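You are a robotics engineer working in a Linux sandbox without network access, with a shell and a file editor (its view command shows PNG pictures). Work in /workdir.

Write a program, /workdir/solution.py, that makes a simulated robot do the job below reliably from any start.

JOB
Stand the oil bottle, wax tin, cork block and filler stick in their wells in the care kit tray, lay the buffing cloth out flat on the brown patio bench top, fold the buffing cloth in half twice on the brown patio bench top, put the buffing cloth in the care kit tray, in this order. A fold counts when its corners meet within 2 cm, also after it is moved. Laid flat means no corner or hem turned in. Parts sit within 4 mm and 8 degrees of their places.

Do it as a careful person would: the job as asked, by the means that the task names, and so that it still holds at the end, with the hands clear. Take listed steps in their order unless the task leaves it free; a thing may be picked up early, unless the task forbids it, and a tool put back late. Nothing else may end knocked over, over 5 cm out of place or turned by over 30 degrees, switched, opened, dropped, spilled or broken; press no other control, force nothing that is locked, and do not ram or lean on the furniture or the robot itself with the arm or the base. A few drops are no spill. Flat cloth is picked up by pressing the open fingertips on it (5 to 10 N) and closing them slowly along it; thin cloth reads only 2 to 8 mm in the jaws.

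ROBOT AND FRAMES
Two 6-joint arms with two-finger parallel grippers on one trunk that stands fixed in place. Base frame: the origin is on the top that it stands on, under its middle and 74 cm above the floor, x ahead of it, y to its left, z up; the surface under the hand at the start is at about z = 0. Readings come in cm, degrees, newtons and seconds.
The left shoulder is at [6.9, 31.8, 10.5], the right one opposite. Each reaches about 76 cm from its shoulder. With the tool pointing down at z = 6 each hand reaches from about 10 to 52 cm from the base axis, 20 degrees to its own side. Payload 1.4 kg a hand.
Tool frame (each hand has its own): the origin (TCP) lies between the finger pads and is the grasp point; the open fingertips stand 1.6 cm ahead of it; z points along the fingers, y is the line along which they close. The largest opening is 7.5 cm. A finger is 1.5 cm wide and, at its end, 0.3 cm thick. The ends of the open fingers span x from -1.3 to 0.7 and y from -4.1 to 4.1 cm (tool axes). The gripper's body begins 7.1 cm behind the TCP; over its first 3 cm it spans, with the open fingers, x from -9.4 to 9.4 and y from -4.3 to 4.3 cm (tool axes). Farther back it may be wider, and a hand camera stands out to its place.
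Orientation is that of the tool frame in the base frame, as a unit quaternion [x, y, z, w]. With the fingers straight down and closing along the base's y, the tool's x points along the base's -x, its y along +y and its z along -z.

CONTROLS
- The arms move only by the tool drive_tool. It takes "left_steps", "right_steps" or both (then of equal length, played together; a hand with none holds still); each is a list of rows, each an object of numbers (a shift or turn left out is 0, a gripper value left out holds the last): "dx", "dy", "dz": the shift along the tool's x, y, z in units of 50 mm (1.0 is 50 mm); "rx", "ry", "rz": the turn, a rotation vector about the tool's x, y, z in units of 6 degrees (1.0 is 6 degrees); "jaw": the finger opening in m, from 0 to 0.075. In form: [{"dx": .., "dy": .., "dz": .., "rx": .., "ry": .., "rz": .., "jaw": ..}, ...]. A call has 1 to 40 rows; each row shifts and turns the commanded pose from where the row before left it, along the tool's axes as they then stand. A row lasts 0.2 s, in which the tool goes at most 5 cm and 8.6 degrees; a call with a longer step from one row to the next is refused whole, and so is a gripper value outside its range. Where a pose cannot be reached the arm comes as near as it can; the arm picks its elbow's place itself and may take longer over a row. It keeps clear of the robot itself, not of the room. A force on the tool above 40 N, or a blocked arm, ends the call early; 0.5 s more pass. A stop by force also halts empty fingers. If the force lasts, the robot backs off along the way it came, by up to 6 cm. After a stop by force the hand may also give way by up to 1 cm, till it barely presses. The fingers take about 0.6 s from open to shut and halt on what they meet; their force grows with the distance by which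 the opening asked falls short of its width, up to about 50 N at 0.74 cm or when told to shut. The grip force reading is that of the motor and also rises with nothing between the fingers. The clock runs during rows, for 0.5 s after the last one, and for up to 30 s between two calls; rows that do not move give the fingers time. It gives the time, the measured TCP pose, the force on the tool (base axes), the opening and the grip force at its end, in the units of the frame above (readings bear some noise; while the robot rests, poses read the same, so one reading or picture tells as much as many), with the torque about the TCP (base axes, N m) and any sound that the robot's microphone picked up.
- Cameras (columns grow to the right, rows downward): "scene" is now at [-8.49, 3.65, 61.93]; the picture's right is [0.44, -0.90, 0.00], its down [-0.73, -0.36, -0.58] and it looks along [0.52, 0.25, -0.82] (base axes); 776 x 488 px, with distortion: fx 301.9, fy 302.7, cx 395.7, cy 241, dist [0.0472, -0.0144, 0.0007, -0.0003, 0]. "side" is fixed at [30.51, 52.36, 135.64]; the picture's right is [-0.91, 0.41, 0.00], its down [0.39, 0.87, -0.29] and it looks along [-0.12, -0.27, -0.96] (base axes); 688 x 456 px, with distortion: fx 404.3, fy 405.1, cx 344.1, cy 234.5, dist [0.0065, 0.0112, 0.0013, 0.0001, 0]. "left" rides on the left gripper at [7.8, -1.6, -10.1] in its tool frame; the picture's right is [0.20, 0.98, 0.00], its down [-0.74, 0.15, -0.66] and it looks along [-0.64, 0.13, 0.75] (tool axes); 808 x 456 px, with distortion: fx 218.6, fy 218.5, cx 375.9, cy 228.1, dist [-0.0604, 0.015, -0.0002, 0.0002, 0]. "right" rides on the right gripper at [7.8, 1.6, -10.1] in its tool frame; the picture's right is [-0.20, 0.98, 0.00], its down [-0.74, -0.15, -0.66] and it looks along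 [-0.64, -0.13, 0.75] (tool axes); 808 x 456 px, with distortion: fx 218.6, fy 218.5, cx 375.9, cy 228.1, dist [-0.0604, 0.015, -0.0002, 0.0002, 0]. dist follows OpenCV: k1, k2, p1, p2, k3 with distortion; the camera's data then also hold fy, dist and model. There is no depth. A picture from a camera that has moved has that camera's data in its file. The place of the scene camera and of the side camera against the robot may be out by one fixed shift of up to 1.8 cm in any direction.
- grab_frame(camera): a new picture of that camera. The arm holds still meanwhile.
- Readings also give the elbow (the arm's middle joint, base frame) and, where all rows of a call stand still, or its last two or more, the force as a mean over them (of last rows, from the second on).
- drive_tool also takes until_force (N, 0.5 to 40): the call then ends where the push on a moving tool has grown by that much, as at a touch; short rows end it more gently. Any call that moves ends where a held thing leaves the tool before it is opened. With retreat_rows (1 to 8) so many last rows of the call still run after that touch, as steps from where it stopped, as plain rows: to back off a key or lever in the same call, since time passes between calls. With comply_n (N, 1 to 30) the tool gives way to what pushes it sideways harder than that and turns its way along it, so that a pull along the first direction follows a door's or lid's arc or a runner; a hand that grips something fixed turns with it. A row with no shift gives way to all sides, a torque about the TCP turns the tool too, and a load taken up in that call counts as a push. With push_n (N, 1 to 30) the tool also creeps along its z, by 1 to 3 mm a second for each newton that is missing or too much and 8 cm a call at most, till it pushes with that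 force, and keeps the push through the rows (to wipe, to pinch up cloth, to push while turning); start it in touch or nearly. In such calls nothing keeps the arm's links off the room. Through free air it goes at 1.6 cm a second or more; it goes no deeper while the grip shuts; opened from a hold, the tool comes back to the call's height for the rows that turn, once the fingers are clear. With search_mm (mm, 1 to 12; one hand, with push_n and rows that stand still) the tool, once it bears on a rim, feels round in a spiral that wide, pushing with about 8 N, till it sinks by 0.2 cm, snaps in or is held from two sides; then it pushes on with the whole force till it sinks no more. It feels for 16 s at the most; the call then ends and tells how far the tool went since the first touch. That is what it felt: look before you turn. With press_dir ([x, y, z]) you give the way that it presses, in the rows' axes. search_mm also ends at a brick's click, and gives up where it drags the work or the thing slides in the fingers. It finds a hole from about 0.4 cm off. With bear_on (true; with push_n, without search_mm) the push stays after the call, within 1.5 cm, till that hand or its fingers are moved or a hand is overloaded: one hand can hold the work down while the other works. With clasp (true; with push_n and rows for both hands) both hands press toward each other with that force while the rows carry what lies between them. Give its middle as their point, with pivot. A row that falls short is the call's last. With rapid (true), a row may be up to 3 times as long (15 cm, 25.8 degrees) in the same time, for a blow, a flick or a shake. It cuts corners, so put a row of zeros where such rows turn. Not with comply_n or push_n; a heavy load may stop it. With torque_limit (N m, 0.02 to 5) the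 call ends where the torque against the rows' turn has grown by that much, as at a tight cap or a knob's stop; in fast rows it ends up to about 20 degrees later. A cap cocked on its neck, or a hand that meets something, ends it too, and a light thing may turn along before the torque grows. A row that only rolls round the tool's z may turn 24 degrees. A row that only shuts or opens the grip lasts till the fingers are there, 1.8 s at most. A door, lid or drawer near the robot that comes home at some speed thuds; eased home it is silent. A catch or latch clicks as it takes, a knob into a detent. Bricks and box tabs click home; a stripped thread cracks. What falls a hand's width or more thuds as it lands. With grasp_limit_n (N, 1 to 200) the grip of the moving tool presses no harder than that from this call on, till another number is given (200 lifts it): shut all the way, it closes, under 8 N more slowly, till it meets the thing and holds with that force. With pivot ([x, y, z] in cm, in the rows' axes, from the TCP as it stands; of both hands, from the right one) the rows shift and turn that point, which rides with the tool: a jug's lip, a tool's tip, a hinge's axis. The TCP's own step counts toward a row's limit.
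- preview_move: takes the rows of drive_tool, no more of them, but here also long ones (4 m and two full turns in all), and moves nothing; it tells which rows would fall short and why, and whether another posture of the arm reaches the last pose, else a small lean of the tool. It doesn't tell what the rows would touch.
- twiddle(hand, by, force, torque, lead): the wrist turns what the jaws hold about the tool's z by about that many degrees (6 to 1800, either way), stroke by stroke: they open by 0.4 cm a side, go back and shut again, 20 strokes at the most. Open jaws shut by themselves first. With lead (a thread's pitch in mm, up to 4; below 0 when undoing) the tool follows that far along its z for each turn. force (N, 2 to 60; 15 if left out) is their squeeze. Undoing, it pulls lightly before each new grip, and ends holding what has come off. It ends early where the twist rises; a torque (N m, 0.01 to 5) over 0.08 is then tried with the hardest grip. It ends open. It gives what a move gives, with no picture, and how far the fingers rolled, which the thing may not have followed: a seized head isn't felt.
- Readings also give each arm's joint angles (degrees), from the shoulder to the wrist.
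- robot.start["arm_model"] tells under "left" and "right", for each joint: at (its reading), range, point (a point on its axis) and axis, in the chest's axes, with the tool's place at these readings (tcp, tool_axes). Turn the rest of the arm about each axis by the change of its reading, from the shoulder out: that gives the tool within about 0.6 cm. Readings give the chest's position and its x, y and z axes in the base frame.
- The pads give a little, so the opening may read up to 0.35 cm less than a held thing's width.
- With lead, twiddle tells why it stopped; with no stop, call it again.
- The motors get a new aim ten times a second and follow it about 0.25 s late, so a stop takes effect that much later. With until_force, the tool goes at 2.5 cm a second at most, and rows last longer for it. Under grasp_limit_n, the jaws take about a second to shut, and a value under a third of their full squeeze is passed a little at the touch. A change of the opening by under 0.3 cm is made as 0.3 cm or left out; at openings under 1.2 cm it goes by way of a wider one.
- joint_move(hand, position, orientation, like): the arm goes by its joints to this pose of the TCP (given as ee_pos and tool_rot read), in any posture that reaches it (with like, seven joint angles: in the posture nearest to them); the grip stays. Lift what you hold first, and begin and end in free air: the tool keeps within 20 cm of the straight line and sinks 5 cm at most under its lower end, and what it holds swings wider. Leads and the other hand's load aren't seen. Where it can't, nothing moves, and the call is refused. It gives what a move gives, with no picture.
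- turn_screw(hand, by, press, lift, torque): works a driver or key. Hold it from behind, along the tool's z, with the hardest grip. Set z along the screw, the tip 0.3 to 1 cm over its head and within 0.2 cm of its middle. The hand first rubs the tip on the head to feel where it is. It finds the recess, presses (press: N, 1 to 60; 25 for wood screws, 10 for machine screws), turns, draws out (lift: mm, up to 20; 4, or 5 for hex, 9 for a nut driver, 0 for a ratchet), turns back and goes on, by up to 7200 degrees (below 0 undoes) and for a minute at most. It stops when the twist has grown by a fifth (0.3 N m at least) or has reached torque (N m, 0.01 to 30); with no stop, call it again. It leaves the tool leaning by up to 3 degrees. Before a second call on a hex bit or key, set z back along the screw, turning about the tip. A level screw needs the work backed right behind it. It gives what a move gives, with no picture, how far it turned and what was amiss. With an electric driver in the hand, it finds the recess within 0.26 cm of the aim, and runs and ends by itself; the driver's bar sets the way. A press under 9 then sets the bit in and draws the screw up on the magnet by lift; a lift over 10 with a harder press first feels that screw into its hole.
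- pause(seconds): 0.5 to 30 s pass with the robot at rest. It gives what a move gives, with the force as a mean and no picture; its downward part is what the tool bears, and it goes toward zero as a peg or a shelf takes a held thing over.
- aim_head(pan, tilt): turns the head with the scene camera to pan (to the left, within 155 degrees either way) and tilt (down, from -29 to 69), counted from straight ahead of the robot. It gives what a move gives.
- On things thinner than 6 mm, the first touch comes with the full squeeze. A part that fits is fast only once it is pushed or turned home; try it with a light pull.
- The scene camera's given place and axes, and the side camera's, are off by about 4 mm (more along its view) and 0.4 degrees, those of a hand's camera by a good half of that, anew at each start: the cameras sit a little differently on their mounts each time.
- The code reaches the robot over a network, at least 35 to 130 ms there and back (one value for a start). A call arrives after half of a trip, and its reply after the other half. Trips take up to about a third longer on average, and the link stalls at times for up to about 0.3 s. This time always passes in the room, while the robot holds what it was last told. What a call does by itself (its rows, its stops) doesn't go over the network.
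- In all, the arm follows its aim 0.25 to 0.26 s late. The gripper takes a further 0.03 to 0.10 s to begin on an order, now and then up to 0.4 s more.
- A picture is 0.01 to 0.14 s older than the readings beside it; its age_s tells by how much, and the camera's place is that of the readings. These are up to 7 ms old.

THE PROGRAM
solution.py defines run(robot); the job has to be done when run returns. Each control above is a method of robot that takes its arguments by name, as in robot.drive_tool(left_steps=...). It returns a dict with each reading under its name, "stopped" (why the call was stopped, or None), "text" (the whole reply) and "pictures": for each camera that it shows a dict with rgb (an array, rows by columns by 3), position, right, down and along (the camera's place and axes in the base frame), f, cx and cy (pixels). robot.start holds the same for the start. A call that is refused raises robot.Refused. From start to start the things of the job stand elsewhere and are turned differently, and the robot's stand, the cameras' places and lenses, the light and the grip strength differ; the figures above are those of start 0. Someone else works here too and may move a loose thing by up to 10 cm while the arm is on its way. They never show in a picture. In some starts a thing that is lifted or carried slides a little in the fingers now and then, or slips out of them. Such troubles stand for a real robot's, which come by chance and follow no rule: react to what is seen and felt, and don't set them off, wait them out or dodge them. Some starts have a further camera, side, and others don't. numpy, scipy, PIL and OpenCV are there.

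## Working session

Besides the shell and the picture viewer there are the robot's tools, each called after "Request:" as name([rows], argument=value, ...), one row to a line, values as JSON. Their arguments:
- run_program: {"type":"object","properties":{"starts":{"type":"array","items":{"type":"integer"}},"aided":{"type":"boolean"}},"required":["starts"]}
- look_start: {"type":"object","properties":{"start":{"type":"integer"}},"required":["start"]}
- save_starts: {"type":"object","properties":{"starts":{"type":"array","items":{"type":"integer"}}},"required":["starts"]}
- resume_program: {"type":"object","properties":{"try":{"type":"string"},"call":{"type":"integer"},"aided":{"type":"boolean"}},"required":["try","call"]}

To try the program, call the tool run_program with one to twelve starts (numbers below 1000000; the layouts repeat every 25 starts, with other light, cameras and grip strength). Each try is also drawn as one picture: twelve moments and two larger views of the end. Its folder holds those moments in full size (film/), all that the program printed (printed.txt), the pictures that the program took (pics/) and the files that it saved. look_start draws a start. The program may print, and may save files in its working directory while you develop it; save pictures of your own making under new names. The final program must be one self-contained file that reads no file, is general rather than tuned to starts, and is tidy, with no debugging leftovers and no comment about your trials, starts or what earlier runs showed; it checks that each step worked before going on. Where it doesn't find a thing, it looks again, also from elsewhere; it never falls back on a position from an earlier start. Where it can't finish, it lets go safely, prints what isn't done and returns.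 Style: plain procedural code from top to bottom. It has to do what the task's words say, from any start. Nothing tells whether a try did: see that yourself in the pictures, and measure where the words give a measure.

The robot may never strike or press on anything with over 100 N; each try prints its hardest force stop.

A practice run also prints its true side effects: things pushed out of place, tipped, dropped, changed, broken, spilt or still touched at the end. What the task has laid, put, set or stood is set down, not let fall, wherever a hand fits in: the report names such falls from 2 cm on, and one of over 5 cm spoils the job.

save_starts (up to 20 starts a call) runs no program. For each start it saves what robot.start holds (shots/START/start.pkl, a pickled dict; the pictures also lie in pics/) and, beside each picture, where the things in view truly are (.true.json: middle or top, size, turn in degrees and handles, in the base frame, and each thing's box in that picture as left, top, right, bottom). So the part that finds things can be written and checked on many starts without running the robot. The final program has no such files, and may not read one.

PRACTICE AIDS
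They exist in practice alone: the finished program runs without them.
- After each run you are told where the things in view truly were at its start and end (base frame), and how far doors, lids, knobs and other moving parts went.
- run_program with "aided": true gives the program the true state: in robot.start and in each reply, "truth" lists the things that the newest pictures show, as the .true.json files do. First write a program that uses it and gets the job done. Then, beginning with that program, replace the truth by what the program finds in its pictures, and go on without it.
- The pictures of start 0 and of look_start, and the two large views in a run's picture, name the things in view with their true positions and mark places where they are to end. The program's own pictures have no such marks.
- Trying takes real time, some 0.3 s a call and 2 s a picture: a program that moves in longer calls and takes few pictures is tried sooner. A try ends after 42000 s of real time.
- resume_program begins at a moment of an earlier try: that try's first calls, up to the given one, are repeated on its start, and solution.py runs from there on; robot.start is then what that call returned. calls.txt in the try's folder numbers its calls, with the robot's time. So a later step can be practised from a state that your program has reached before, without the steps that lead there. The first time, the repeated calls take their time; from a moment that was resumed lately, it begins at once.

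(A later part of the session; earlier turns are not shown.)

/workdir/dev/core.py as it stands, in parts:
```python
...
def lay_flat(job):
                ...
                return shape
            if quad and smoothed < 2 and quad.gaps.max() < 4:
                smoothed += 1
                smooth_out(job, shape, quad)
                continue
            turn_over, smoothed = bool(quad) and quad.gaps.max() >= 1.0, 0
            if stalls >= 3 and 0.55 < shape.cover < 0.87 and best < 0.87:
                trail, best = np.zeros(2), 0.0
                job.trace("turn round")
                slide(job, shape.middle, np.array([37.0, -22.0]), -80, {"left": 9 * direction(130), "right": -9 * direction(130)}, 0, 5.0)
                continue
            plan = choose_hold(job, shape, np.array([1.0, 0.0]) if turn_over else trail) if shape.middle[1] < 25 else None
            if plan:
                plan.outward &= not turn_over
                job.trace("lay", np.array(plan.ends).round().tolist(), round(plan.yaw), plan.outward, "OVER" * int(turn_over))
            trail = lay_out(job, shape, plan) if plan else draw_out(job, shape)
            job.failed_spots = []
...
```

Request:
run_program(starts=[137,138,139,140,141,142,143,144,145,146,147,148], aided=true)

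```text
start 137: the program ran to its end; ended at 1204 s after 585 calls; force stops 0; side effects: none; picture: runs/117_start137/film.png
truly, at the start (base frame, cm): worktop oil bottle middle [54.3, 3.3, 5.2], turned -174.0 degrees; wax tin middle [45.8, -11.7, 1.9], turned -175.0 degrees; cork block middle [49.3, 11.5, 1.9], turned -15.0 degrees; filler stick middle [39.9, -10.2, 3.4], turned -111.0 degrees; buffing cloth middle [0.2, 52.2, 2.1], its own corners [[12.3, 54.7, 0.1], [0.3, 57.3, 0.1], [-11.4, 57.5, 0.1], [-6.1, 43.8, 0.2]], 21% lying open; brown patio bench top top [22.0, -20.0, 0.0], turned -90.0 degrees; care kit tray top [23.6, 12.0, 0.6], turned -90.0 degrees; care kit tray middle [27.5, 12.0, 1.8], turned 90.0 degrees
truly, at the end (base frame, cm): worktop oil bottle middle [39.6, 3.3, 5.8], turned 163.0 degrees; wax tin middle [39.5, 9.8, 2.5], turned -127.0 degrees; cork block middle [39.6, 17.1, 2.5], turned 90.0 degrees; filler stick middle [39.6, 21.9, 4.0], turned -97.0 degrees; buffing cloth middle [31.3, -17.3, 0.6], its own corners [[19.3, -9.5, 0.5], [20.5, -32.0, 0.1], [45.8, -32.6, 0.6], [45.2, -4.3, 0.1]], 64% lying open; brown patio bench top top [22.0, -20.0, 0.0], turned -90.0 degrees; care kit tray top [23.5, 12.0, 0.6], turned -90.0 degrees; care kit carton middle [-0.5, -66.0, 5.5], turned 96.0 degrees

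start 138: the program ran to its end; ended at 1197 s after 583 calls; force stops 0; side effects: none; picture: runs/117_start138/film.png
truly, at the start (base frame, cm): worktop oil bottle middle [55.0, 20.6, 5.2], turned 121.0 degrees; wax tin middle [57.1, 2.3, 1.9], turned 141.0 degrees; cork block middle [47.6, -9.1, 1.9], turned 57.0 degrees; filler stick middle [42.6, 36.3, 3.4], turned 29.0 degrees; buffing cloth middle [14.4, 60.8, 2.2], its own corners [[27.1, 65.3, 0.2], [14.0, 65.6, 0.1], [1.5, 63.8, 0.2], [10.2, 53.0, 0.1]], 20% lying open; brown patio bench top top [27.0, -15.0, 0.0], turned -90.0 degrees; care kit tray top [28.6, 17.0, 0.6], turned -90.0 degrees; care kit tray middle [32.5, 17.0, 1.8], turned 90.0 degrees
truly, at the end (base frame, cm): worktop oil bottle middle [44.6, 8.2, 5.8], turned 97.0 degrees; wax tin middle [44.6, 14.8, 2.5], turned 124.0 degrees; cork block middle [44.6, 22.0, 2.5], turned 90.0 degrees; filler stick middle [44.6, 26.9, 4.0], turned 17.0 degrees; buffing cloth middle [24.8, -15.9, 0.7], its own corners [[28.1, -31.6, 0.3], [33.8, -0.8, 0.1], [31.9, 0.5, 0.1], [29.1, -34.4, 0.7]], 41% lying open; brown patio bench top top [27.0, -15.0, 0.0], turned -90.0 degrees; care kit tray top [28.5, 17.0, 0.6], turned -90.0 degrees; care kit carton middle [4.5, -61.0, 5.5], turned 96.0 degrees

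start 139: the program ran to its end; ended at 1089 s after 525 calls; force stops 1, the hardest at 40 N; side effects: none; picture: runs/117_start139/film.png
truly, at the start (base frame, cm): worktop oil bottle middle [55.1, 39.3, 5.2], turned -79.0 degrees; wax tin middle [50.0, -11.7, 1.9], turned -146.0 degrees; cork block middle [53.9, 28.9, 1.9], turned 158.0 degrees; filler stick middle [54.1, 21.7, 3.4], turned -180.0 degrees; buffing cloth middle [3.9, 57.7, 2.0], its own corners [[17.3, 60.3, 0.1], [4.2, 62.1, 0.1], [-8.4, 63.5, 0.1], [0.4, 49.6, 0.1]], 21% lying open; brown patio bench top top [27.0, -15.0, 0.0], turned -90.0 degrees; care kit tray top [28.6, 17.0, 0.6], turned -90.0 degrees
truly, at the end (base frame, cm): worktop oil bottle middle [44.6, 8.3, 5.8], turned -127.0 degrees; wax tin middle [44.7, 14.8, 2.5], turned -7.0 degrees; cork block middle [44.7, 22.1, 2.5], turned 90.0 degrees; filler stick middle [44.6, 26.9, 4.0], turned 180.0 degrees; buffing cloth middle [37.4, -16.6, 0.2], its own corners [[54.0, -0.5, 1.4], [20.1, 1.5, 0.8], [20.7, -33.5, 0.5], [51.1, -28.3, 0.1]], 92% lying open; brown patio bench top top [27.0, -15.0, 0.0], turned -90.0 degrees; care kit tray top [28.5, 17.0, 0.6], turned -90.0 degrees; care kit tray middle [32.5, 17.0, 1.8], turned 90.0 degrees; care kit carton middle [4.5, -61.0, 5.5], turned 96.0 degrees

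start 140: the program ran to its end; ended at 1106 s after 558 calls; force stops 0; side effects: none; picture: runs/117_start140/film.png
truly, at the start (base frame, cm): worktop oil bottle middle [53.3, 17.5, 5.2], turned 167.0 degrees; wax tin middle [60.2, 29.5, 1.9], turned -121.0 degrees; cork block middle [54.7, -10.0, 1.9], turned 130.0 degrees; filler stick middle [46.7, -6.7, 3.4], turned -79.0 degrees; buffing cloth middle [8.0, 64.9, 1.9], its own corners [[20.4, 67.6, 0.6], [8.2, 70.4, 0.1], [-4.0, 70.7, 0.1], [2.9, 55.6, 0.1]], 23% lying open; brown patio bench top top [27.0, -15.0, 0.0], turned -90.0 degrees; care kit tray top [28.6, 17.0, 0.6], turned -90.0 degrees; care kit tray middle [32.5, 17.0, 1.8], turned 90.0 degrees
truly, at the end (base frame, cm): worktop oil bottle middle [44.5, 8.4, 5.8], turned 143.0 degrees; wax tin middle [44.5, 14.8, 2.5], turned -168.0 degrees; cork block middle [44.8, 22.0, 2.5], turned -91.0 degrees; filler stick middle [44.7, 26.9, 4.0], turned -54.0 degrees; buffing cloth middle [28.6, 18.0, 1.1], its own corners [[20.0, 8.7, 0.7], [20.3, 10.3, 1.3], [21.5, 8.4, 1.4], [21.6, 8.4, 0.9]], 26% lying open; brown patio bench top top [27.0, -15.0, 0.0], turned -90.0 degrees; care kit tray top [28.5, 17.0, 0.6], turned -90.0 degrees; care kit carton middle [4.5, -61.0, 5.5], turned 96.0 degrees

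start 141: the program ran to its end; ended at 1170 s after 599 calls; force stops 0; side effects: none; picture: runs/117_start141/film.png
truly, at the start (base frame, cm): worktop oil bottle middle [56.7, 10.5, 5.2], turned -87.0 degrees; wax tin middle [54.4, -0.2, 1.9], turned -94.0 degrees; cork block middle [39.0, 37.7, 1.9], turned 78.0 degrees; filler stick middle [52.5, 29.7, 3.4], turned -128.0 degrees; buffing cloth middle [7.5, 63.5, 2.1], its own corners [[19.2, 67.2, 0.1], [7.0, 69.5, 0.1], [-3.2, 69.6, 0.3], [3.3, 54.6, 0.2]], 23% lying open; brown patio bench top top [27.0, -15.0, 0.0], turned -90.0 degrees; care kit tray top [28.6, 17.0, 0.6], turned -90.0 degrees; care kit tray middle [32.5, 17.0, 1.8], turned 90.0 degrees
truly, at the end (base frame, cm): worktop oil bottle middle [44.7, 8.3, 5.8], turned -111.0 degrees; wax tin middle [44.5, 14.6, 2.5], turned 14.0 degrees; cork block middle [44.6, 22.1, 2.5], turned 90.0 degrees; filler stick middle [44.6, 26.8, 4.0], turned -139.0 degrees; buffing cloth middle [36.8, -20.0, 0.3], its own corners [[26.7, -36.3, 0.2], [54.6, -16.3, 0.3], [55.7, -16.8, 0.1], [26.2, -36.4, 0.1]], 48% lying open; brown patio bench top top [27.0, -15.0, 0.0], turned -90.0 degrees; care kit tray top [28.5, 17.0, 0.6], turned -90.0 degrees; care kit tray middle [32.5, 17.0, 1.8], turned 90.0 degrees; care kit carton middle [4.5, -61.0, 5.5], turned 96.0 degrees

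start 142: the program ran to its end; ended at 1195 s after 589 calls; force stops 0; side effects: none; picture: runs/117_start142/film.png
truly, at the start (base frame, cm): worktop oil bottle middle [53.0, 7.0, 5.2], turned 17.0 degrees; wax tin middle [49.4, -9.6, 1.9], turned -6.0 degrees; cork block middle [55.1, 34.9, 1.9], turned -23.0 degrees; filler stick middle [55.4, 12.6, 3.4], turned -171.0 degrees; buffing cloth middle [13.7, 58.0, 1.8], its own corners [[26.6, 61.2, 0.2], [13.4, 62.3, 0.1], [-0.1, 62.5, 0.1], [9.2, 49.5, 0.1]], 25% lying open; brown patio bench top top [27.0, -15.0, 0.0], turned -90.0 degrees; care kit tray top [28.6, 17.0, 0.6], turned -90.0 degrees; care kit tray middle [32.5, 17.0, 1.8], turned 90.0 degrees
truly, at the end (base frame, cm): worktop oil bottle middle [44.6, 8.3, 5.8], turned -8.0 degrees; wax tin middle [44.6, 14.7, 2.5], turned 172.0 degrees; cork block middle [44.6, 22.0, 2.5], turned -90.0 degrees; filler stick middle [44.7, 26.9, 4.0], turned -158.0 degrees; buffing cloth middle [32.8, -18.3, 0.5], its own corners [[20.1, 0.3, 0.1], [49.0, -2.1, 0.1], [47.6, -30.5, 0.6], [19.4, -34.3, 0.1]], 75% lying open; brown patio bench top top [27.0, -15.0, 0.0], turned -90.0 degrees; care kit tray top [28.6, 17.0, 0.6], turned -90.0 degrees; care kit carton middle [4.5, -61.0, 5.5], turned 96.0 degrees

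start 143: the program ran to its end; ended at 1042 s after 569 calls; force stops 2, the hardest at 70 N; side effects: none; picture: runs/117_start143/film.png
truly, at the start (base frame, cm): worktop oil bottle middle [46.6, 41.5, 5.2], turned -126.0 degrees; wax tin middle [55.8, -4.1, 1.9], turned 173.0 degrees; cork block middle [55.3, 19.3, 1.9], turned 88.0 degrees; filler stick middle [54.3, 26.3, 3.4], turned -56.0 degrees; buffing cloth middle [11.4, 66.7, 2.1], its own corners [[24.1, 68.9, 0.2], [11.5, 72.3, 0.1], [2.1, 74.6, 0.1], [5.4, 58.4, 0.1]], 21% lying open; brown patio bench top top [27.0, -10.0, 0.0], turned -90.0 degrees; care kit tray top [28.6, 22.0, 0.6], turned -90.0 degrees; care kit tray middle [32.5, 22.0, 1.8], turned 90.0 degrees; care kit carton middle [4.5, -56.0, 5.5], turned 96.0 degrees
truly, at the end (base frame, cm): worktop oil bottle middle [44.6, 13.2, 5.8], turned 173.0 degrees; wax tin middle [44.8, 19.7, 2.5], turned 2.0 degrees; cork block middle [44.9, 26.8, 2.5], turned 90.0 degrees; filler stick middle [44.8, 31.7, 4.0], turned -57.0 degrees; buffing cloth middle [36.0, -18.6, 0.4], its own corners [[23.5, -33.3, 0.1], [54.5, -16.6, 0.3], [55.1, -16.0, 0.3], [27.2, -35.2, 0.3]], 49% lying open; brown patio bench top top [27.0, -10.0, 0.0], turned -90.0 degrees; care kit tray top [28.6, 22.0, 0.6], turned -90.0 degrees; care kit tray middle [32.6, 22.0, 1.8], turned 90.0 degrees

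start 144: the program ran to its end; ended at 390 s after 131 calls; force stops 0; side effects: none; picture: runs/117_start144/film.png
truly, at the start (base frame, cm): worktop oil bottle middle [45.1, 33.7, 5.2], turned -167.0 degrees; wax tin middle [54.1, -2.0, 1.9], turned 5.0 degrees; cork block middle [53.9, 11.1, 1.9], turned -116.0 degrees; filler stick middle [56.9, 19.7, 3.4], turned -114.0 degrees; buffing cloth middle [7.1, 63.3, 2.0], its own corners [[18.7, 68.1, 0.2], [5.1, 68.9, 0.1], [-4.9, 68.3, 0.1], [2.0, 54.2, 0.1]], 22% lying open; brown patio bench top top [27.0, -15.0, 0.0], turned -90.0 degrees; care kit tray top [28.6, 17.0, 0.6], turned -90.0 degrees; care kit tray middle [32.5, 17.0, 1.8], turned 90.0 degrees
truly, at the end (base frame, cm): worktop oil bottle middle [46.6, 6.3, 4.8], turned 33.0 degrees; wax tin middle [54.1, -2.0, 1.9], turned 5.0 degrees; cork block middle [53.9, 11.1, 1.9], turned -116.0 degrees; filler stick middle [56.9, 19.7, 3.4], turned -114.0 degrees; buffing cloth middle [7.1, 63.3, 2.0], its own corners [[18.7, 68.1, 0.2], [5.1, 68.9, 0.1], [-4.9, 68.3, 0.1], [2.0, 54.2, 0.1]], 22% lying open; brown patio bench top top [27.0, -15.0, 0.0], turned -90.0 degrees; care kit tray top [29.1, 16.3, 0.6], turned -91.0 degrees; care kit carton middle [4.5, -61.0, 5.5], turned 96.0 degrees

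start 145: the program ran to its end; ended at 1177 s after 582 calls; force stops 0; side effects: none; picture: runs/117_start145/film.png
truly, at the start (base frame, cm): worktop oil bottle middle [54.9, 27.0, 5.2], turned 121.0 degrees; wax tin middle [54.9, 17.5, 1.9], turned 81.0 degrees; cork block middle [48.0, -3.4, 1.9], turned -108.0 degrees; filler stick middle [48.5, 38.5, 3.4], turned -23.0 degrees; buffing cloth middle [6.5, 66.5, 2.2], its own corners [[18.7, 67.6, 0.4], [6.1, 70.8, 0.1], [-6.8, 70.0, 0.1], [5.2, 55.6, 0.1]], 20% lying open; brown patio bench top top [27.0, -10.0, 0.0], turned -90.0 degrees; care kit tray top [28.6, 22.0, 0.6], turned -90.0 degrees; care kit tray middle [32.5, 22.0, 1.8], turned 90.0 degrees; care kit carton middle [4.5, -56.0, 5.5], turned 96.0 degrees
truly, at the end (base frame, cm): worktop oil bottle middle [44.7, 13.1, 5.8], turned 86.0 degrees; wax tin middle [44.7, 19.6, 2.5], turned 69.0 degrees; cork block middle [44.8, 27.1, 2.5], turned -90.0 degrees; filler stick middle [44.6, 31.7, 4.0], turned -83.0 degrees; buffing cloth middle [37.7, -15.0, 0.2], its own corners [[55.3, -32.6, 0.3], [55.6, 2.6, 0.1], [19.9, 2.8, 0.7], [20.1, -32.7, 0.2]], 99% lying open; brown patio bench top top [27.0, -10.0, 0.0], turned -90.0 degrees; care kit tray top [28.6, 22.0, 0.6], turned -90.0 degrees; care kit carton middle [4.5, -56.0, 5.5], turned 96.0 degrees; care kit tray middle [32.5, 22.0, 1.8], turned 90.0 degrees; unit leg carton middle [-10.5, -90.0, 8.0], turned 82.0 degrees

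start 146: the program ran to its end; ended at 1190 s after 609 calls; force stops 0; side effects: none; picture: runs/117_start146/film.png
truly, at the start (base frame, cm): worktop oil bottle middle [52.4, 38.5, 5.2], turned -26.0 degrees; wax tin middle [58.3, 8.0, 1.9], turned -71.0 degrees; cork block middle [56.2, 18.0, 1.9], turned 177.0 degrees; filler stick middle [44.3, 40.6, 3.4], turned -152.0 degrees; buffing cloth middle [3.2, 60.0, 2.0], its own corners [[16.9, 63.7, 0.3], [3.6, 64.4, 0.1], [-10.0, 63.0, -1.0], [-1.7, 50.4, 0.1]], 24% lying open; brown patio bench top top [27.0, -15.0, 0.0], turned -90.0 degrees; care kit tray top [28.6, 17.0, 0.6], turned -90.0 degrees; care kit tray middle [32.5, 17.0, 1.8], turned 90.0 degrees
truly, at the end (base frame, cm): worktop oil bottle middle [44.6, 8.3, 5.8], turned -73.0 degrees; wax tin middle [44.5, 14.7, 2.5], turned -60.0 degrees; cork block middle [44.6, 22.1, 2.5], turned -90.0 degrees; filler stick middle [44.6, 26.9, 4.0], turned -164.0 degrees; buffing cloth middle [37.3, -15.9, 0.3], its own corners [[53.7, -34.8, 0.1], [54.9, -0.3, 0.8], [21.7, 2.8, 0.1], [19.1, -31.3, 0.1]], 94% lying open; brown patio bench top top [27.0, -15.0, 0.0], turned -90.0 degrees; care kit tray top [28.5, 17.0, 0.6], turned -90.0 degrees; care kit carton middle [4.5, -61.0, 5.5], turned 96.0 degrees

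start 147: the program ran to its end; ended at 1109 s after 542 calls; force stops 0; side effects: none; picture: runs/117_start147/film.png
truly, at the start (base frame, cm): worktop oil bottle middle [53.5, 17.8, 5.2], turned -59.0 degrees; wax tin middle [46.8, -4.3, 1.9], turned 91.0 degrees; cork block middle [54.1, 30.3, 1.9], turned -54.0 degrees; filler stick middle [48.9, -14.4, 3.4], turned -143.0 degrees; buffing cloth middle [12.6, 64.3, 1.9], its own corners [[24.9, 67.2, 0.3], [12.5, 69.4, 0.1], [0.4, 66.0, 0.1], [8.5, 54.2, 0.2]], 21% lying open; brown patio bench top top [27.0, -15.0, 0.0], turned -90.0 degrees; care kit tray top [28.6, 17.0, 0.6], turned -90.0 degrees; care kit tray middle [32.5, 17.0, 1.8], turned 90.0 degrees
truly, at the end (base frame, cm): worktop oil bottle middle [44.6, 8.2, 5.8], turned -84.0 degrees; wax tin middle [44.7, 14.8, 2.5], turned 68.0 degrees; cork block middle [44.7, 22.1, 2.5], turned -90.0 degrees; buffing cloth middle [38.2, -15.5, 0.5], its own corners [[20.2, -30.3, 1.5], [48.7, -24.8, 1.1], [55.6, -1.0, 0.1], [25.3, 2.5, 0.1]], 85% lying open; brown patio bench top top [27.0, -15.0, 0.0], turned -90.0 degrees; care kit tray top [28.5, 17.0, 0.6], turned -90.0 degrees; care kit tray middle [32.5, 17.0, 1.8], turned 90.0 degrees

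start 148: the program ran to its end; ended at 1172 s after 584 calls; force stops 0; side effects: none; picture: runs/117_start148/film.png
truly, at the start (base frame, cm): worktop oil bottle middle [56.2, 26.8, 5.2], turned 71.0 degrees; wax tin middle [47.1, -12.1, 1.9], turned 107.0 degrees; cork block middle [56.1, 3.4, 1.9], turned -117.0 degrees; filler stick middle [54.0, 31.9, 3.4], turned 68.0 degrees; buffing cloth middle [14.9, 65.5, 2.0], its own corners [[26.7, 67.2, 0.3], [15.8, 70.1, 0.1], [1.7, 70.9, 0.1], [11.6, 57.3, 0.3]], 22% lying open; brown patio bench top top [27.0, -15.0, 0.0], turned -90.0 degrees; care kit tray top [28.6, 17.0, 0.6], turned -90.0 degrees
truly, at the end (base frame, cm): worktop oil bottle middle [44.6, 8.2, 5.8], turned 87.0 degrees; wax tin middle [44.6, 14.8, 2.5], turned 120.0 degrees; cork block middle [44.6, 22.1, 2.5], turned -89.0 degrees; filler stick middle [44.6, 26.9, 4.0], turned 68.0 degrees; buffing cloth middle [36.5, -16.0, 0.3], its own corners [[52.2, -34.9, 0.7], [54.9, -0.3, 0.1], [20.5, 3.1, 0.1], [21.5, -31.1, 0.1]], 95% lying open; brown patio bench top top [27.0, -15.0, 0.0], turned -90.0 degrees; care kit tray top [28.5, 17.0, 0.6], turned -90.0 degrees; care kit carton middle [4.5, -61.0, 5.5], turned 96.0 degrees
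```

```bash
cd /workdir/dev; for f in ../runs/117*/log.txt; do echo "== $(dirname $f | sed 's/.*\///') parts $(grep DONE $f | tail -1 | cut -d' ' -f4-)"; grep -e '^@' -e TROUBLE -e FAILED -e Error -e Stopped -e ' tent ' -e centre -e OVER -e 'turn round' -e 'force on' $f | sed 's/^@[0-9]* flat.*open \([0-9.]*\).*/F\1/; s/.*OVER/FOVER/; s/^turn round/FROUND/' | cut -c1-170 | awk '/^F[0-9OR]/{printf "%s ",substr($0,2); n=1; next}{if(n)print ""; n=0; print}END{print ""}'; done
```

```text
== 117_start137 parts 314.9 191
0.21 0.34 0.58 0.84 0.84 0.79 0.87 ROUND 0.71 0.77 0.86 0.8 0.71 0.71 ROUND 0.74 0.82 0.67 0.7 0.64 
FAILED Traceback (most recent call last):
    if name=='flat' and job.reading['time']>LIMIT[0]: log(s); raise KeyError('time')
KeyError: 'time'

== 117_start138 parts 249.7 165
TROUBLE the wax tin isn't where it was
0.2 0.26 0.67 0.76 0.96 0.98 0.98 OVER 0.85 0.97 0.93 0.95 0.79 0.92 0.98 
  centre left 17.6 18.5 0.2
  centre right 16.8 18.3 0.3
  tent [[13.5, 15.1], [13.4, 13.2]]
@14 tent call 475 t 936 open 0.76 pairs [26.6 27.9 35.1 35.3 44.1 45. ] w [0.24, 0.22]
@15 hang call 478 t 941 open 0.1 pairs [ 0.8  3.2 34.7 34.9 35.2 35.3] w [0.24, 0.22]
@16 fold call 483 t 955 open 0.51 cover 0.52 sides [17.5 35.3 17.8 35.5] gaps [0.5 0.2 0.4 0.1] pairs [ 0.9  1.4 35.  35.1 35.3 35.5] w [4.03, 4.01]
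@17 fold call 489 t 978 open 0.5 cover 0.51 sides [36.3 17.7 34.9 16.7] gaps [0.4 0.6 0.2 0.1] pairs [ 0.8  1.4 34.9 35.  35.2 35.2] w [0.0, 0.0]
  centre left 21.0 18.4 0.4
  centre right 16.9 19.3 -0.2
TROUBLE the fingers don't get hold of the cloth's middle
0.48 
TROUBLE stopped in row 5 (right hand): the held thing left the tool; the commanded pose is now the measured one
0.43 0.4 0.41 
FAILED Traceback (most recent call last):
    if name=='flat' and job.reading['time']>LIMIT[0]: log(s); raise KeyError('time')
KeyError: 'time'

== 117_start139 parts 267.5 174
0.21 0.37 0.34 0.63 0.65 0.77 0.69 0.8 0.59 ROUND 0.74 0.81 0.72 0.83 0.59 ROUND 0.58 0.78 0.91 0.94 
STOPPED drive_tool stopped in row 3 (left hand): the force on the tool passed its limit at 40 N (the readings are from after the stop); the commanded pose is now the meas
TROUBLE stopped in row 3 (left hand): the force on the tool passed its limit at 40 N (the readings are from after the stop); the commanded pose is now the measured one
Stopped: the cloth doesn't come to lie flat. Not done: lay out and fold the cloth; put the cloth in the tray.

== 117_start140 parts 290.5 189
0.23 0.28 
TROUBLE left hand out of reach, approached as far as the arm can: row 1 (row 1: the arm can't take that pose from this posture; short by 0.0 cm and 4.0 degrees)
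0.31 
TROUBLE right hand out of reach, approached as far as the arm can: row 16 (row 16: the arm would meet the robot's body; short by 0.5 cm and 0.0 degrees)
0.31 0.48 0.47 0.92 
TROUBLE right hand out of reach, approached as far as the arm can: row 1 (row 1: the arm would meet the robot's body; short by 0.8 cm and 0.0 degrees)
0.78 0.78 0.92 
TROUBLE right hand out of reach, approached as far as the arm can: row 1 (row 1: the arm would meet the robot's body; short by 0.7 cm and 0.0 degrees)
0.8 0.85 0.97 0.98 
  centre left 18.1 18.0 0.2
  centre right 16.6 18.0 0.1
  tent [[14.4, 14.3], [13.4, 12.6]]
@14 tent call 490 t 950 open 0.76 pairs [26.  28.3 35.2 35.5 44.2 44.8] w [0.21, 0.24]
@15 hang call 493 t 956 open 0.13 pairs [ 0.3  0.7 35.  35.2 35.2 35.4] w [0.21, 0.24]
@16 fold call 498 t 969 open 0.51 cover 0.50 sides [17.3 36.1 17.4 35.3] gaps [0.3 0.5 0.2 0.6] pairs [ 0.7  1.7 35.2 35.3 35.5 35.5] w [4.03, 3.95]
@17 fold call 504 t 992 open 0.5 cover 0.49 sides [36.  17.4 35.2 15.9] gaps [0.3 0.5 0.3 0.2] pairs [ 0.7  1.6 35.3 35.3 35.6 35.7] w [0.0, 0.0]
  centre left 19.8 18.9 0.2
  centre right 16.4 19.4 -0.4
@18 shut call 525 t 1034 open 0.45 pairs [ 1.1  2.  31.4 31.9 32.2 32.7] w [0.35, 0.32]
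  tent [[15.0, 15.1], [12.8, 13.8]]
@19 tent call 530 t 1037 open 0.39 pairs [ 1.1  1.9 25.1 25.7 26.1 26.6] w [0.35, 0.32]
@20 hang call 533 t 1043 open 0.07 pairs [1.3 1.4 1.9 1.9 2.  2.5] w [0.35, 0.28]
@21 fold call 538 t 1057 open 0.26 cover 0.26 sides [18.  17.8 17.5 17.3] gaps [1.4 0.4 0.4 0.7] pairs [0.4 0.7 1.4 1.5 1.9 1.9] w [4.06, 3.99]
@22 stow call 545 t 1078 open 0.26 cover 0.28 sides [19.2 17.5 19.  17.9] gaps [1.2 0.7 1.  0.2] pairs [0.4 0.7 1.4 1.5 1.9 1.9] w [4.06, 7.49]
@23 stow call 558 t 1106 open 0.26 cover 0.27 sides [18.7 18.3 18.3 17. ] gaps [1.1 0.6 0.6 0.2] pairs [0.5 1.6 1.7 1.7 2.2 2.3] w [3.46, 7.49]

== 117_start141 parts 269.1 177
0.23 0.29 0.32 0.57 0.75 0.92 
TROUBLE right hand out of reach, approached as far as the arm can: row 5 (row 5: the arm would meet the robot's body; short by 0.3 cm and 1.0 degrees)
0.92 0.77 0.87 0.75 0.81 0.78 0.92 0.98 
  centre left 18.2 18.4 0.5
  centre right 17.1 18.5 0.4
  tent [[13.1, 15.8], [13.4, 13.0]]
@14 tent call 474 t 901 open 0.75 pairs [25.8 27.6 34.9 35.3 43.7 44.5] w [0.22, 0.2]
TROUBLE the cloth isn't held by its middle
0.62 0.8 0.96 0.97 0.97 
  centre left 17.1 18.1 0.0
  centre right 17.0 18.3 0.2
  tent [[14.4, 13.9], [13.2, 12.7]]
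@20 tent call 582 t 1116 open 0.74 pairs [25.6 27.2 35.  35.5 43.8 44.2] w [0.22, 0.2]
@21 hang call 585 t 1122 open 0.12 pairs [ 0.6  1.4 34.6 34.6 35.1 35.1] w [0.2, 0.2]
@22 fold call 590 t 1135 open 0.51 cover 0.53 sides [18.3 35.9 17.8 35.6] gaps [0.8 0.4 0.5 0.7] pairs [ 0.6  1.2 34.3 34.8 35.  35.5] w [4.01, 4.01]
@23 fold call 596 t 1158 open 0.48 cover 0.49 sides [35.9 18.1 36.3 15.1] gaps [0.1 0.8 0.7 1. ] pairs [ 0.5  1.2 34.3 34.8 34.9 35.4] w [0.0, 0.0]
TROUBLE the left hand can't reach [ 45.5 -10.5   2.8]
Stopped: the left hand can't reach [ 45.5 -10.5   2.8]. Not done: lay out and fold the cloth; put the cloth in the tray.

== 117_start142 parts 277.2 173
0.25 0.26 0.33 0.81 0.97 0.96 
  centre left 18.2 18.7 -0.2
  centre right 16.4 18.4 0.1
  tent [[14.5, 14.9], [13.6, 13.0]]
@6 tent call 300 t 555 open 0.77 pairs [26.2 27.8 35.1 35.6 43.8 45.2] w [0.27, 0.26]
@7 hang call 303 t 561 open 0.13 pairs [ 0.8  0.9 34.1 34.3 34.8 35. ] w [0.26, 0.26]
@8 fold call 308 t 574 open 0.51 cover 0.51 sides [17.1 35.4 17.3 35.9] gaps [1.1 0.1 0.3 0.7] pairs [ 1.4  1.5 34.6 35.1 35.5 36. ] w [3.96, 3.94]
@9 fold call 314 t 598 open 0.51 cover 0.48 sides [35.2 17.3 35.8 16.2] gaps [1.9 0.8 0.2 0.9] pairs [ 1.3  1.5 34.7 35.2 35.5 36. ] w [0.0, 0.0]
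  centre left 22.8 20.8 0.7
  centre right 17.6 19.2 -0.2
TROUBLE the fingers don't get hold of the cloth's middle
0.47 0.38 0.76 0.78 0.81 0.72 0.89 0.74 0.87 0.75 0.9 0.75 
FAILED Traceback (most recent call last):
    if name=='flat' and job.reading['time']>LIMIT[0]: log(s); raise KeyError('time')
KeyError: 'time'

== 117_start143 parts 349.1 218
TROUBLE stopped in row 6 (right hand): the held thing left the tool; the commanded pose is now the measured one
TROUBLE stopped in row 6 (left hand): the held thing left the tool; the commanded pose is now the measured one
0.21 0.27 0.38 0.77 0.95 
STOPPED drive_tool stopped in row 3 (left hand): the force on the tool passed its limit at 41 N (the readings are from after the stop); the commanded pose is now the meas
TROUBLE stopped in row 3 (left hand): the force on the tool passed its limit at 41 N (the readings are from after the stop); the commanded pose is now the measured one
0.93 
STOPPED drive_tool stopped in row 4 (left hand): the force on the tool passed its limit at 70 N (the readings are from after the stop); the commanded pose is now the meas
TROUBLE stopped in row 4 (left hand): the force on the tool passed its limit at 70 N (the readings are from after the stop); the commanded pose is now the measured one
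0.92 0.76 0.97 0.94 
  centre left 18.1 17.7 0.1
  centre right 16.4 18.4 -0.2
  tent [[14.5, 14.6], [13.0, 12.3]]
@10 tent call 439 t 787 open 0.74 pairs [24.5 27.6 35.2 35.4 43.7 44. ] w [0.21, 0.22]
@11 hang call 442 t 793 open 0.12 pairs [ 0.8  3.7 34.9 35.1 35.4 35.6] w [0.22, 0.22]
@12 fold call 447 t 806 open 0.52 cover 0.50 sides [15.3 35.3 19.1 35.4] gaps [0.5 0.1 0.6 0.4] pairs [ 0.6  3.4 34.6 35.2 35.4 36. ] w [4.02, 4.02]
TROUBLE the fold has come out askew
0.52 0.94 0.95 0.95 
  centre left 18.8 18.3 0.2
  centre right 16.9 18.2 0.2
  tent [[14.3, 14.3], [12.8, 12.3]]
@17 tent call 533 t 963 open 0.73 pairs [24.5 27.2 35.2 35.4 43.6 43.9] w [0.21, 0.22]
@18 hang call 536 t 968 open 0.12 pairs [ 0.7  3.8 34.7 35.3 35.3 35.9] w [0.22, 0.22]
@19 fold call 541 t 982 open 0.51 cover 0.51 sides [16.4 35.1 18.  35.6] gaps [0.5 0.1 0.1 0.9] pairs [ 0.8  3.1 34.6 35.4 35.5 36.3] w [4.02, 4.02]
@20 fold call 547 t 1005 open 0.52 cover 0.50 sides [35.6 18.3 36.1 15.2] gaps [0.1 0.6 1.1 0.5] pairs [ 0.9  3.  34.4 35.3 35.5 36.3] w [0.0, 0.0]
  centre left 20.1 20.7 -1.2
  centre right 18.0 19.0 -0.2
TROUBLE the fingers don't get hold of the cloth's middle
Stopped: the fingers don't get hold of the cloth's middle. Not done: lay out and fold the cloth; put the cloth in the tray.

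== 117_start144 parts 
TROUBLE the oil bottle isn't in sight
TROUBLE the oil bottle isn't in sight
TROUBLE the oil bottle isn't in sight
TROUBLE the oil bottle isn't in sight
TROUBLE the oil bottle isn't in sight
TROUBLE the oil bottle isn't in sight
TROUBLE the oil bottle isn't in sight
TROUBLE the oil bottle isn't in sight
TROUBLE the oil bottle isn't in sight
TROUBLE the oil bottle isn't in sight
TROUBLE the oil bottle isn't in sight
Stopped: the oil bottle isn't in its well: the oil bottle isn't in sight. Not done: stand the oil bottle in its well; stand the wax tin in its well; stand the cork block 

== 117_start145 parts 237.6 157
0.2 0.3 0.33 
TROUBLE right hand out of reach, approached as far as the arm can: row 3 (row 3: the arm would meet the robot's body; short by 0.4 cm and 0.0 degrees)
0.86 
TROUBLE right hand out of reach, approached as far as the arm can: row 3 (row 3: the arm would meet the robot's body; short by 0.4 cm and 1.0 degrees)
0.72 0.78 0.95 1.0 
  centre left 18.2 18.4 0.1
  centre right 17.3 18.4 0.2
  tent [[14.6, 14.2], [13.3, 13.1]]
@8 tent call 345 t 638 open 0.76 pairs [25.9 27.8 34.9 35.1 43.7 44.5] w [0.21, 0.21]
@9 hang call 348 t 644 open 0.1 pairs [ 0.9  1.  34.6 35.  35.1 35.5] w [0.21, 0.21]
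@10 fold call 353 t 657 open 0.51 cover 0.51 sides [17.1 35.6 17.5 35.2] gaps [0.4 0.4 0.3 0.3] pairs [ 1.3  1.8 34.8 35.  35.1 35.3] w [4.0, 4.0]
@11 fold call 359 t 680 open 0.51 cover 0.48 sides [35.5 18.  35.6 14.4] gaps [0.1 1.2 0.2 1.4] pairs [ 1.5  1.7 35.1 35.3 35.3 35.6] w [0.0, 0.0]
TROUBLE the fold has come out askew
0.51 0.39 0.93 0.8 0.88 0.84 0.91 0.8 0.95 0.99 
FAILED Traceback (most recent call last):
    if name=='flat' and job.reading['time']>LIMIT[0]: log(s); raise KeyError('time')
KeyError: 'time'

== 117_start146 parts 339.2 207
TROUBLE the wax tin isn't where it was
0.24 0.38 0.54 0.79 0.94 0.94 0.96 
  centre left 17.8 18.8 0.1
  centre right 16.2 19.2 0.1
  tent [[14.1, 14.2], [13.5, 13.3]]
@7 tent call 372 t 684 open 0.75 pairs [26.  27.2 34.7 34.9 43.8 43.8] w [0.28, 0.28]
@8 hang call 375 t 690 open 0.13 pairs [ 0.8  2.  34.3 34.6 34.9 35.2] w [0.28, 0.28]
@9 fold call 380 t 704 open 0.5 cover 0.51 sides [17.6 35.8 17.3 34.8] gaps [0.4 1.7 0.2 0. ] pairs [ 0.9  1.  34.5 34.6 34.7 34.8] w [3.97, 3.97]
@10 fold call 386 t 727 open 0.51 cover 0.48 sides [36.5 17.8 34.6 15.2] gaps [0.6 1.  0.4 0.1] pairs [ 0.9  1.  34.9 34.9 35.  35. ] w [0.0, 0.0]
  centre left 20.4 20.4 -0.7
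  centre right 17.5 19.0 -0.5
@11 shut call 409 t 770 open 0.46 pairs [ 1.1  1.6 31.2 31.8 32.4 33. ] w [0.23, 0.42]
  tent [[15.9, 8.0], [16.2, 14.5]]
@12 tent call 414 t 772 open 0.41 pairs [ 1.8  1.9 27.6 28.9 29.2 30.4] w [0.23, 0.19]
TROUBLE the cloth isn't held by its middle
0.41 0.31 0.65 0.8 0.74 0.86 0.7 0.94 
FAILED Traceback (most recent call last):
    if name=='flat' and job.reading['time']>LIMIT[0]: log(s); raise KeyError('time')
KeyError: 'time'

== 117_start147 parts 231.8 151
0.21 0.45 0.72 0.7 0.77 0.65 0.84 0.74 0.79 0.79 ROUND 0.76 0.78 0.92 0.8 0.87 0.77 0.86 0.72 
Stopped: the cloth doesn't come to lie flat. Not done: lay out and fold the cloth; put the cloth in the tray.

== 117_start148 parts 311.4 188
TROUBLE stopped in row 7 (right hand): the held thing left the tool; the commanded pose is now the measured one
0.22 0.21 0.18 
TROUBLE the fingers don't get hold of the cloth
0.19 0.18 0.21 0.29 0.64 0.74 0.93 0.98 
  centre left 17.9 18.3 0.1
  centre right 17.0 18.2 0.3
  tent [[14.4, 14.2], [13.7, 13.2]]
@11 tent call 427 t 815 open 0.76 pairs [26.7 27.8 34.9 35.2 43.9 44.8] w [0.22, 0.22]
@12 hang call 430 t 821 open 0.1 pairs [ 1.   2.3 34.7 35.  35.1 35.5] w [0.22, 0.22]
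@13 fold call 435 t 834 open 0.5 cover 0.51 sides [17.4 35.7 17.4 35.1] gaps [0.2 0.3 0.2 0.4] pairs [ 0.5  1.  34.7 34.8 35.2 35.3] w [4.0, 4.0]
@14 fold call 441 t 857 open 0.5 cover 0.50 sides [36.3 17.2 34.8 16.9] gaps [0.4 0.4 0.5 0.1] pairs [ 0.6  1.  34.8 34.9 35.2 35.4] w [0.0, 0.0]
  centre left 20.5 19.0 -0.1
  centre right 17.0 18.9 -0.1
TROUBLE the fingers don't get hold of the cloth's middle
0.49 0.31 0.53 0.62 0.82 0.81 0.95 
FAILED Traceback (most recent call last):
    if name=='flat' and job.reading['time']>LIMIT[0]: log(s); raise KeyError('time')
KeyError: 'time'
```

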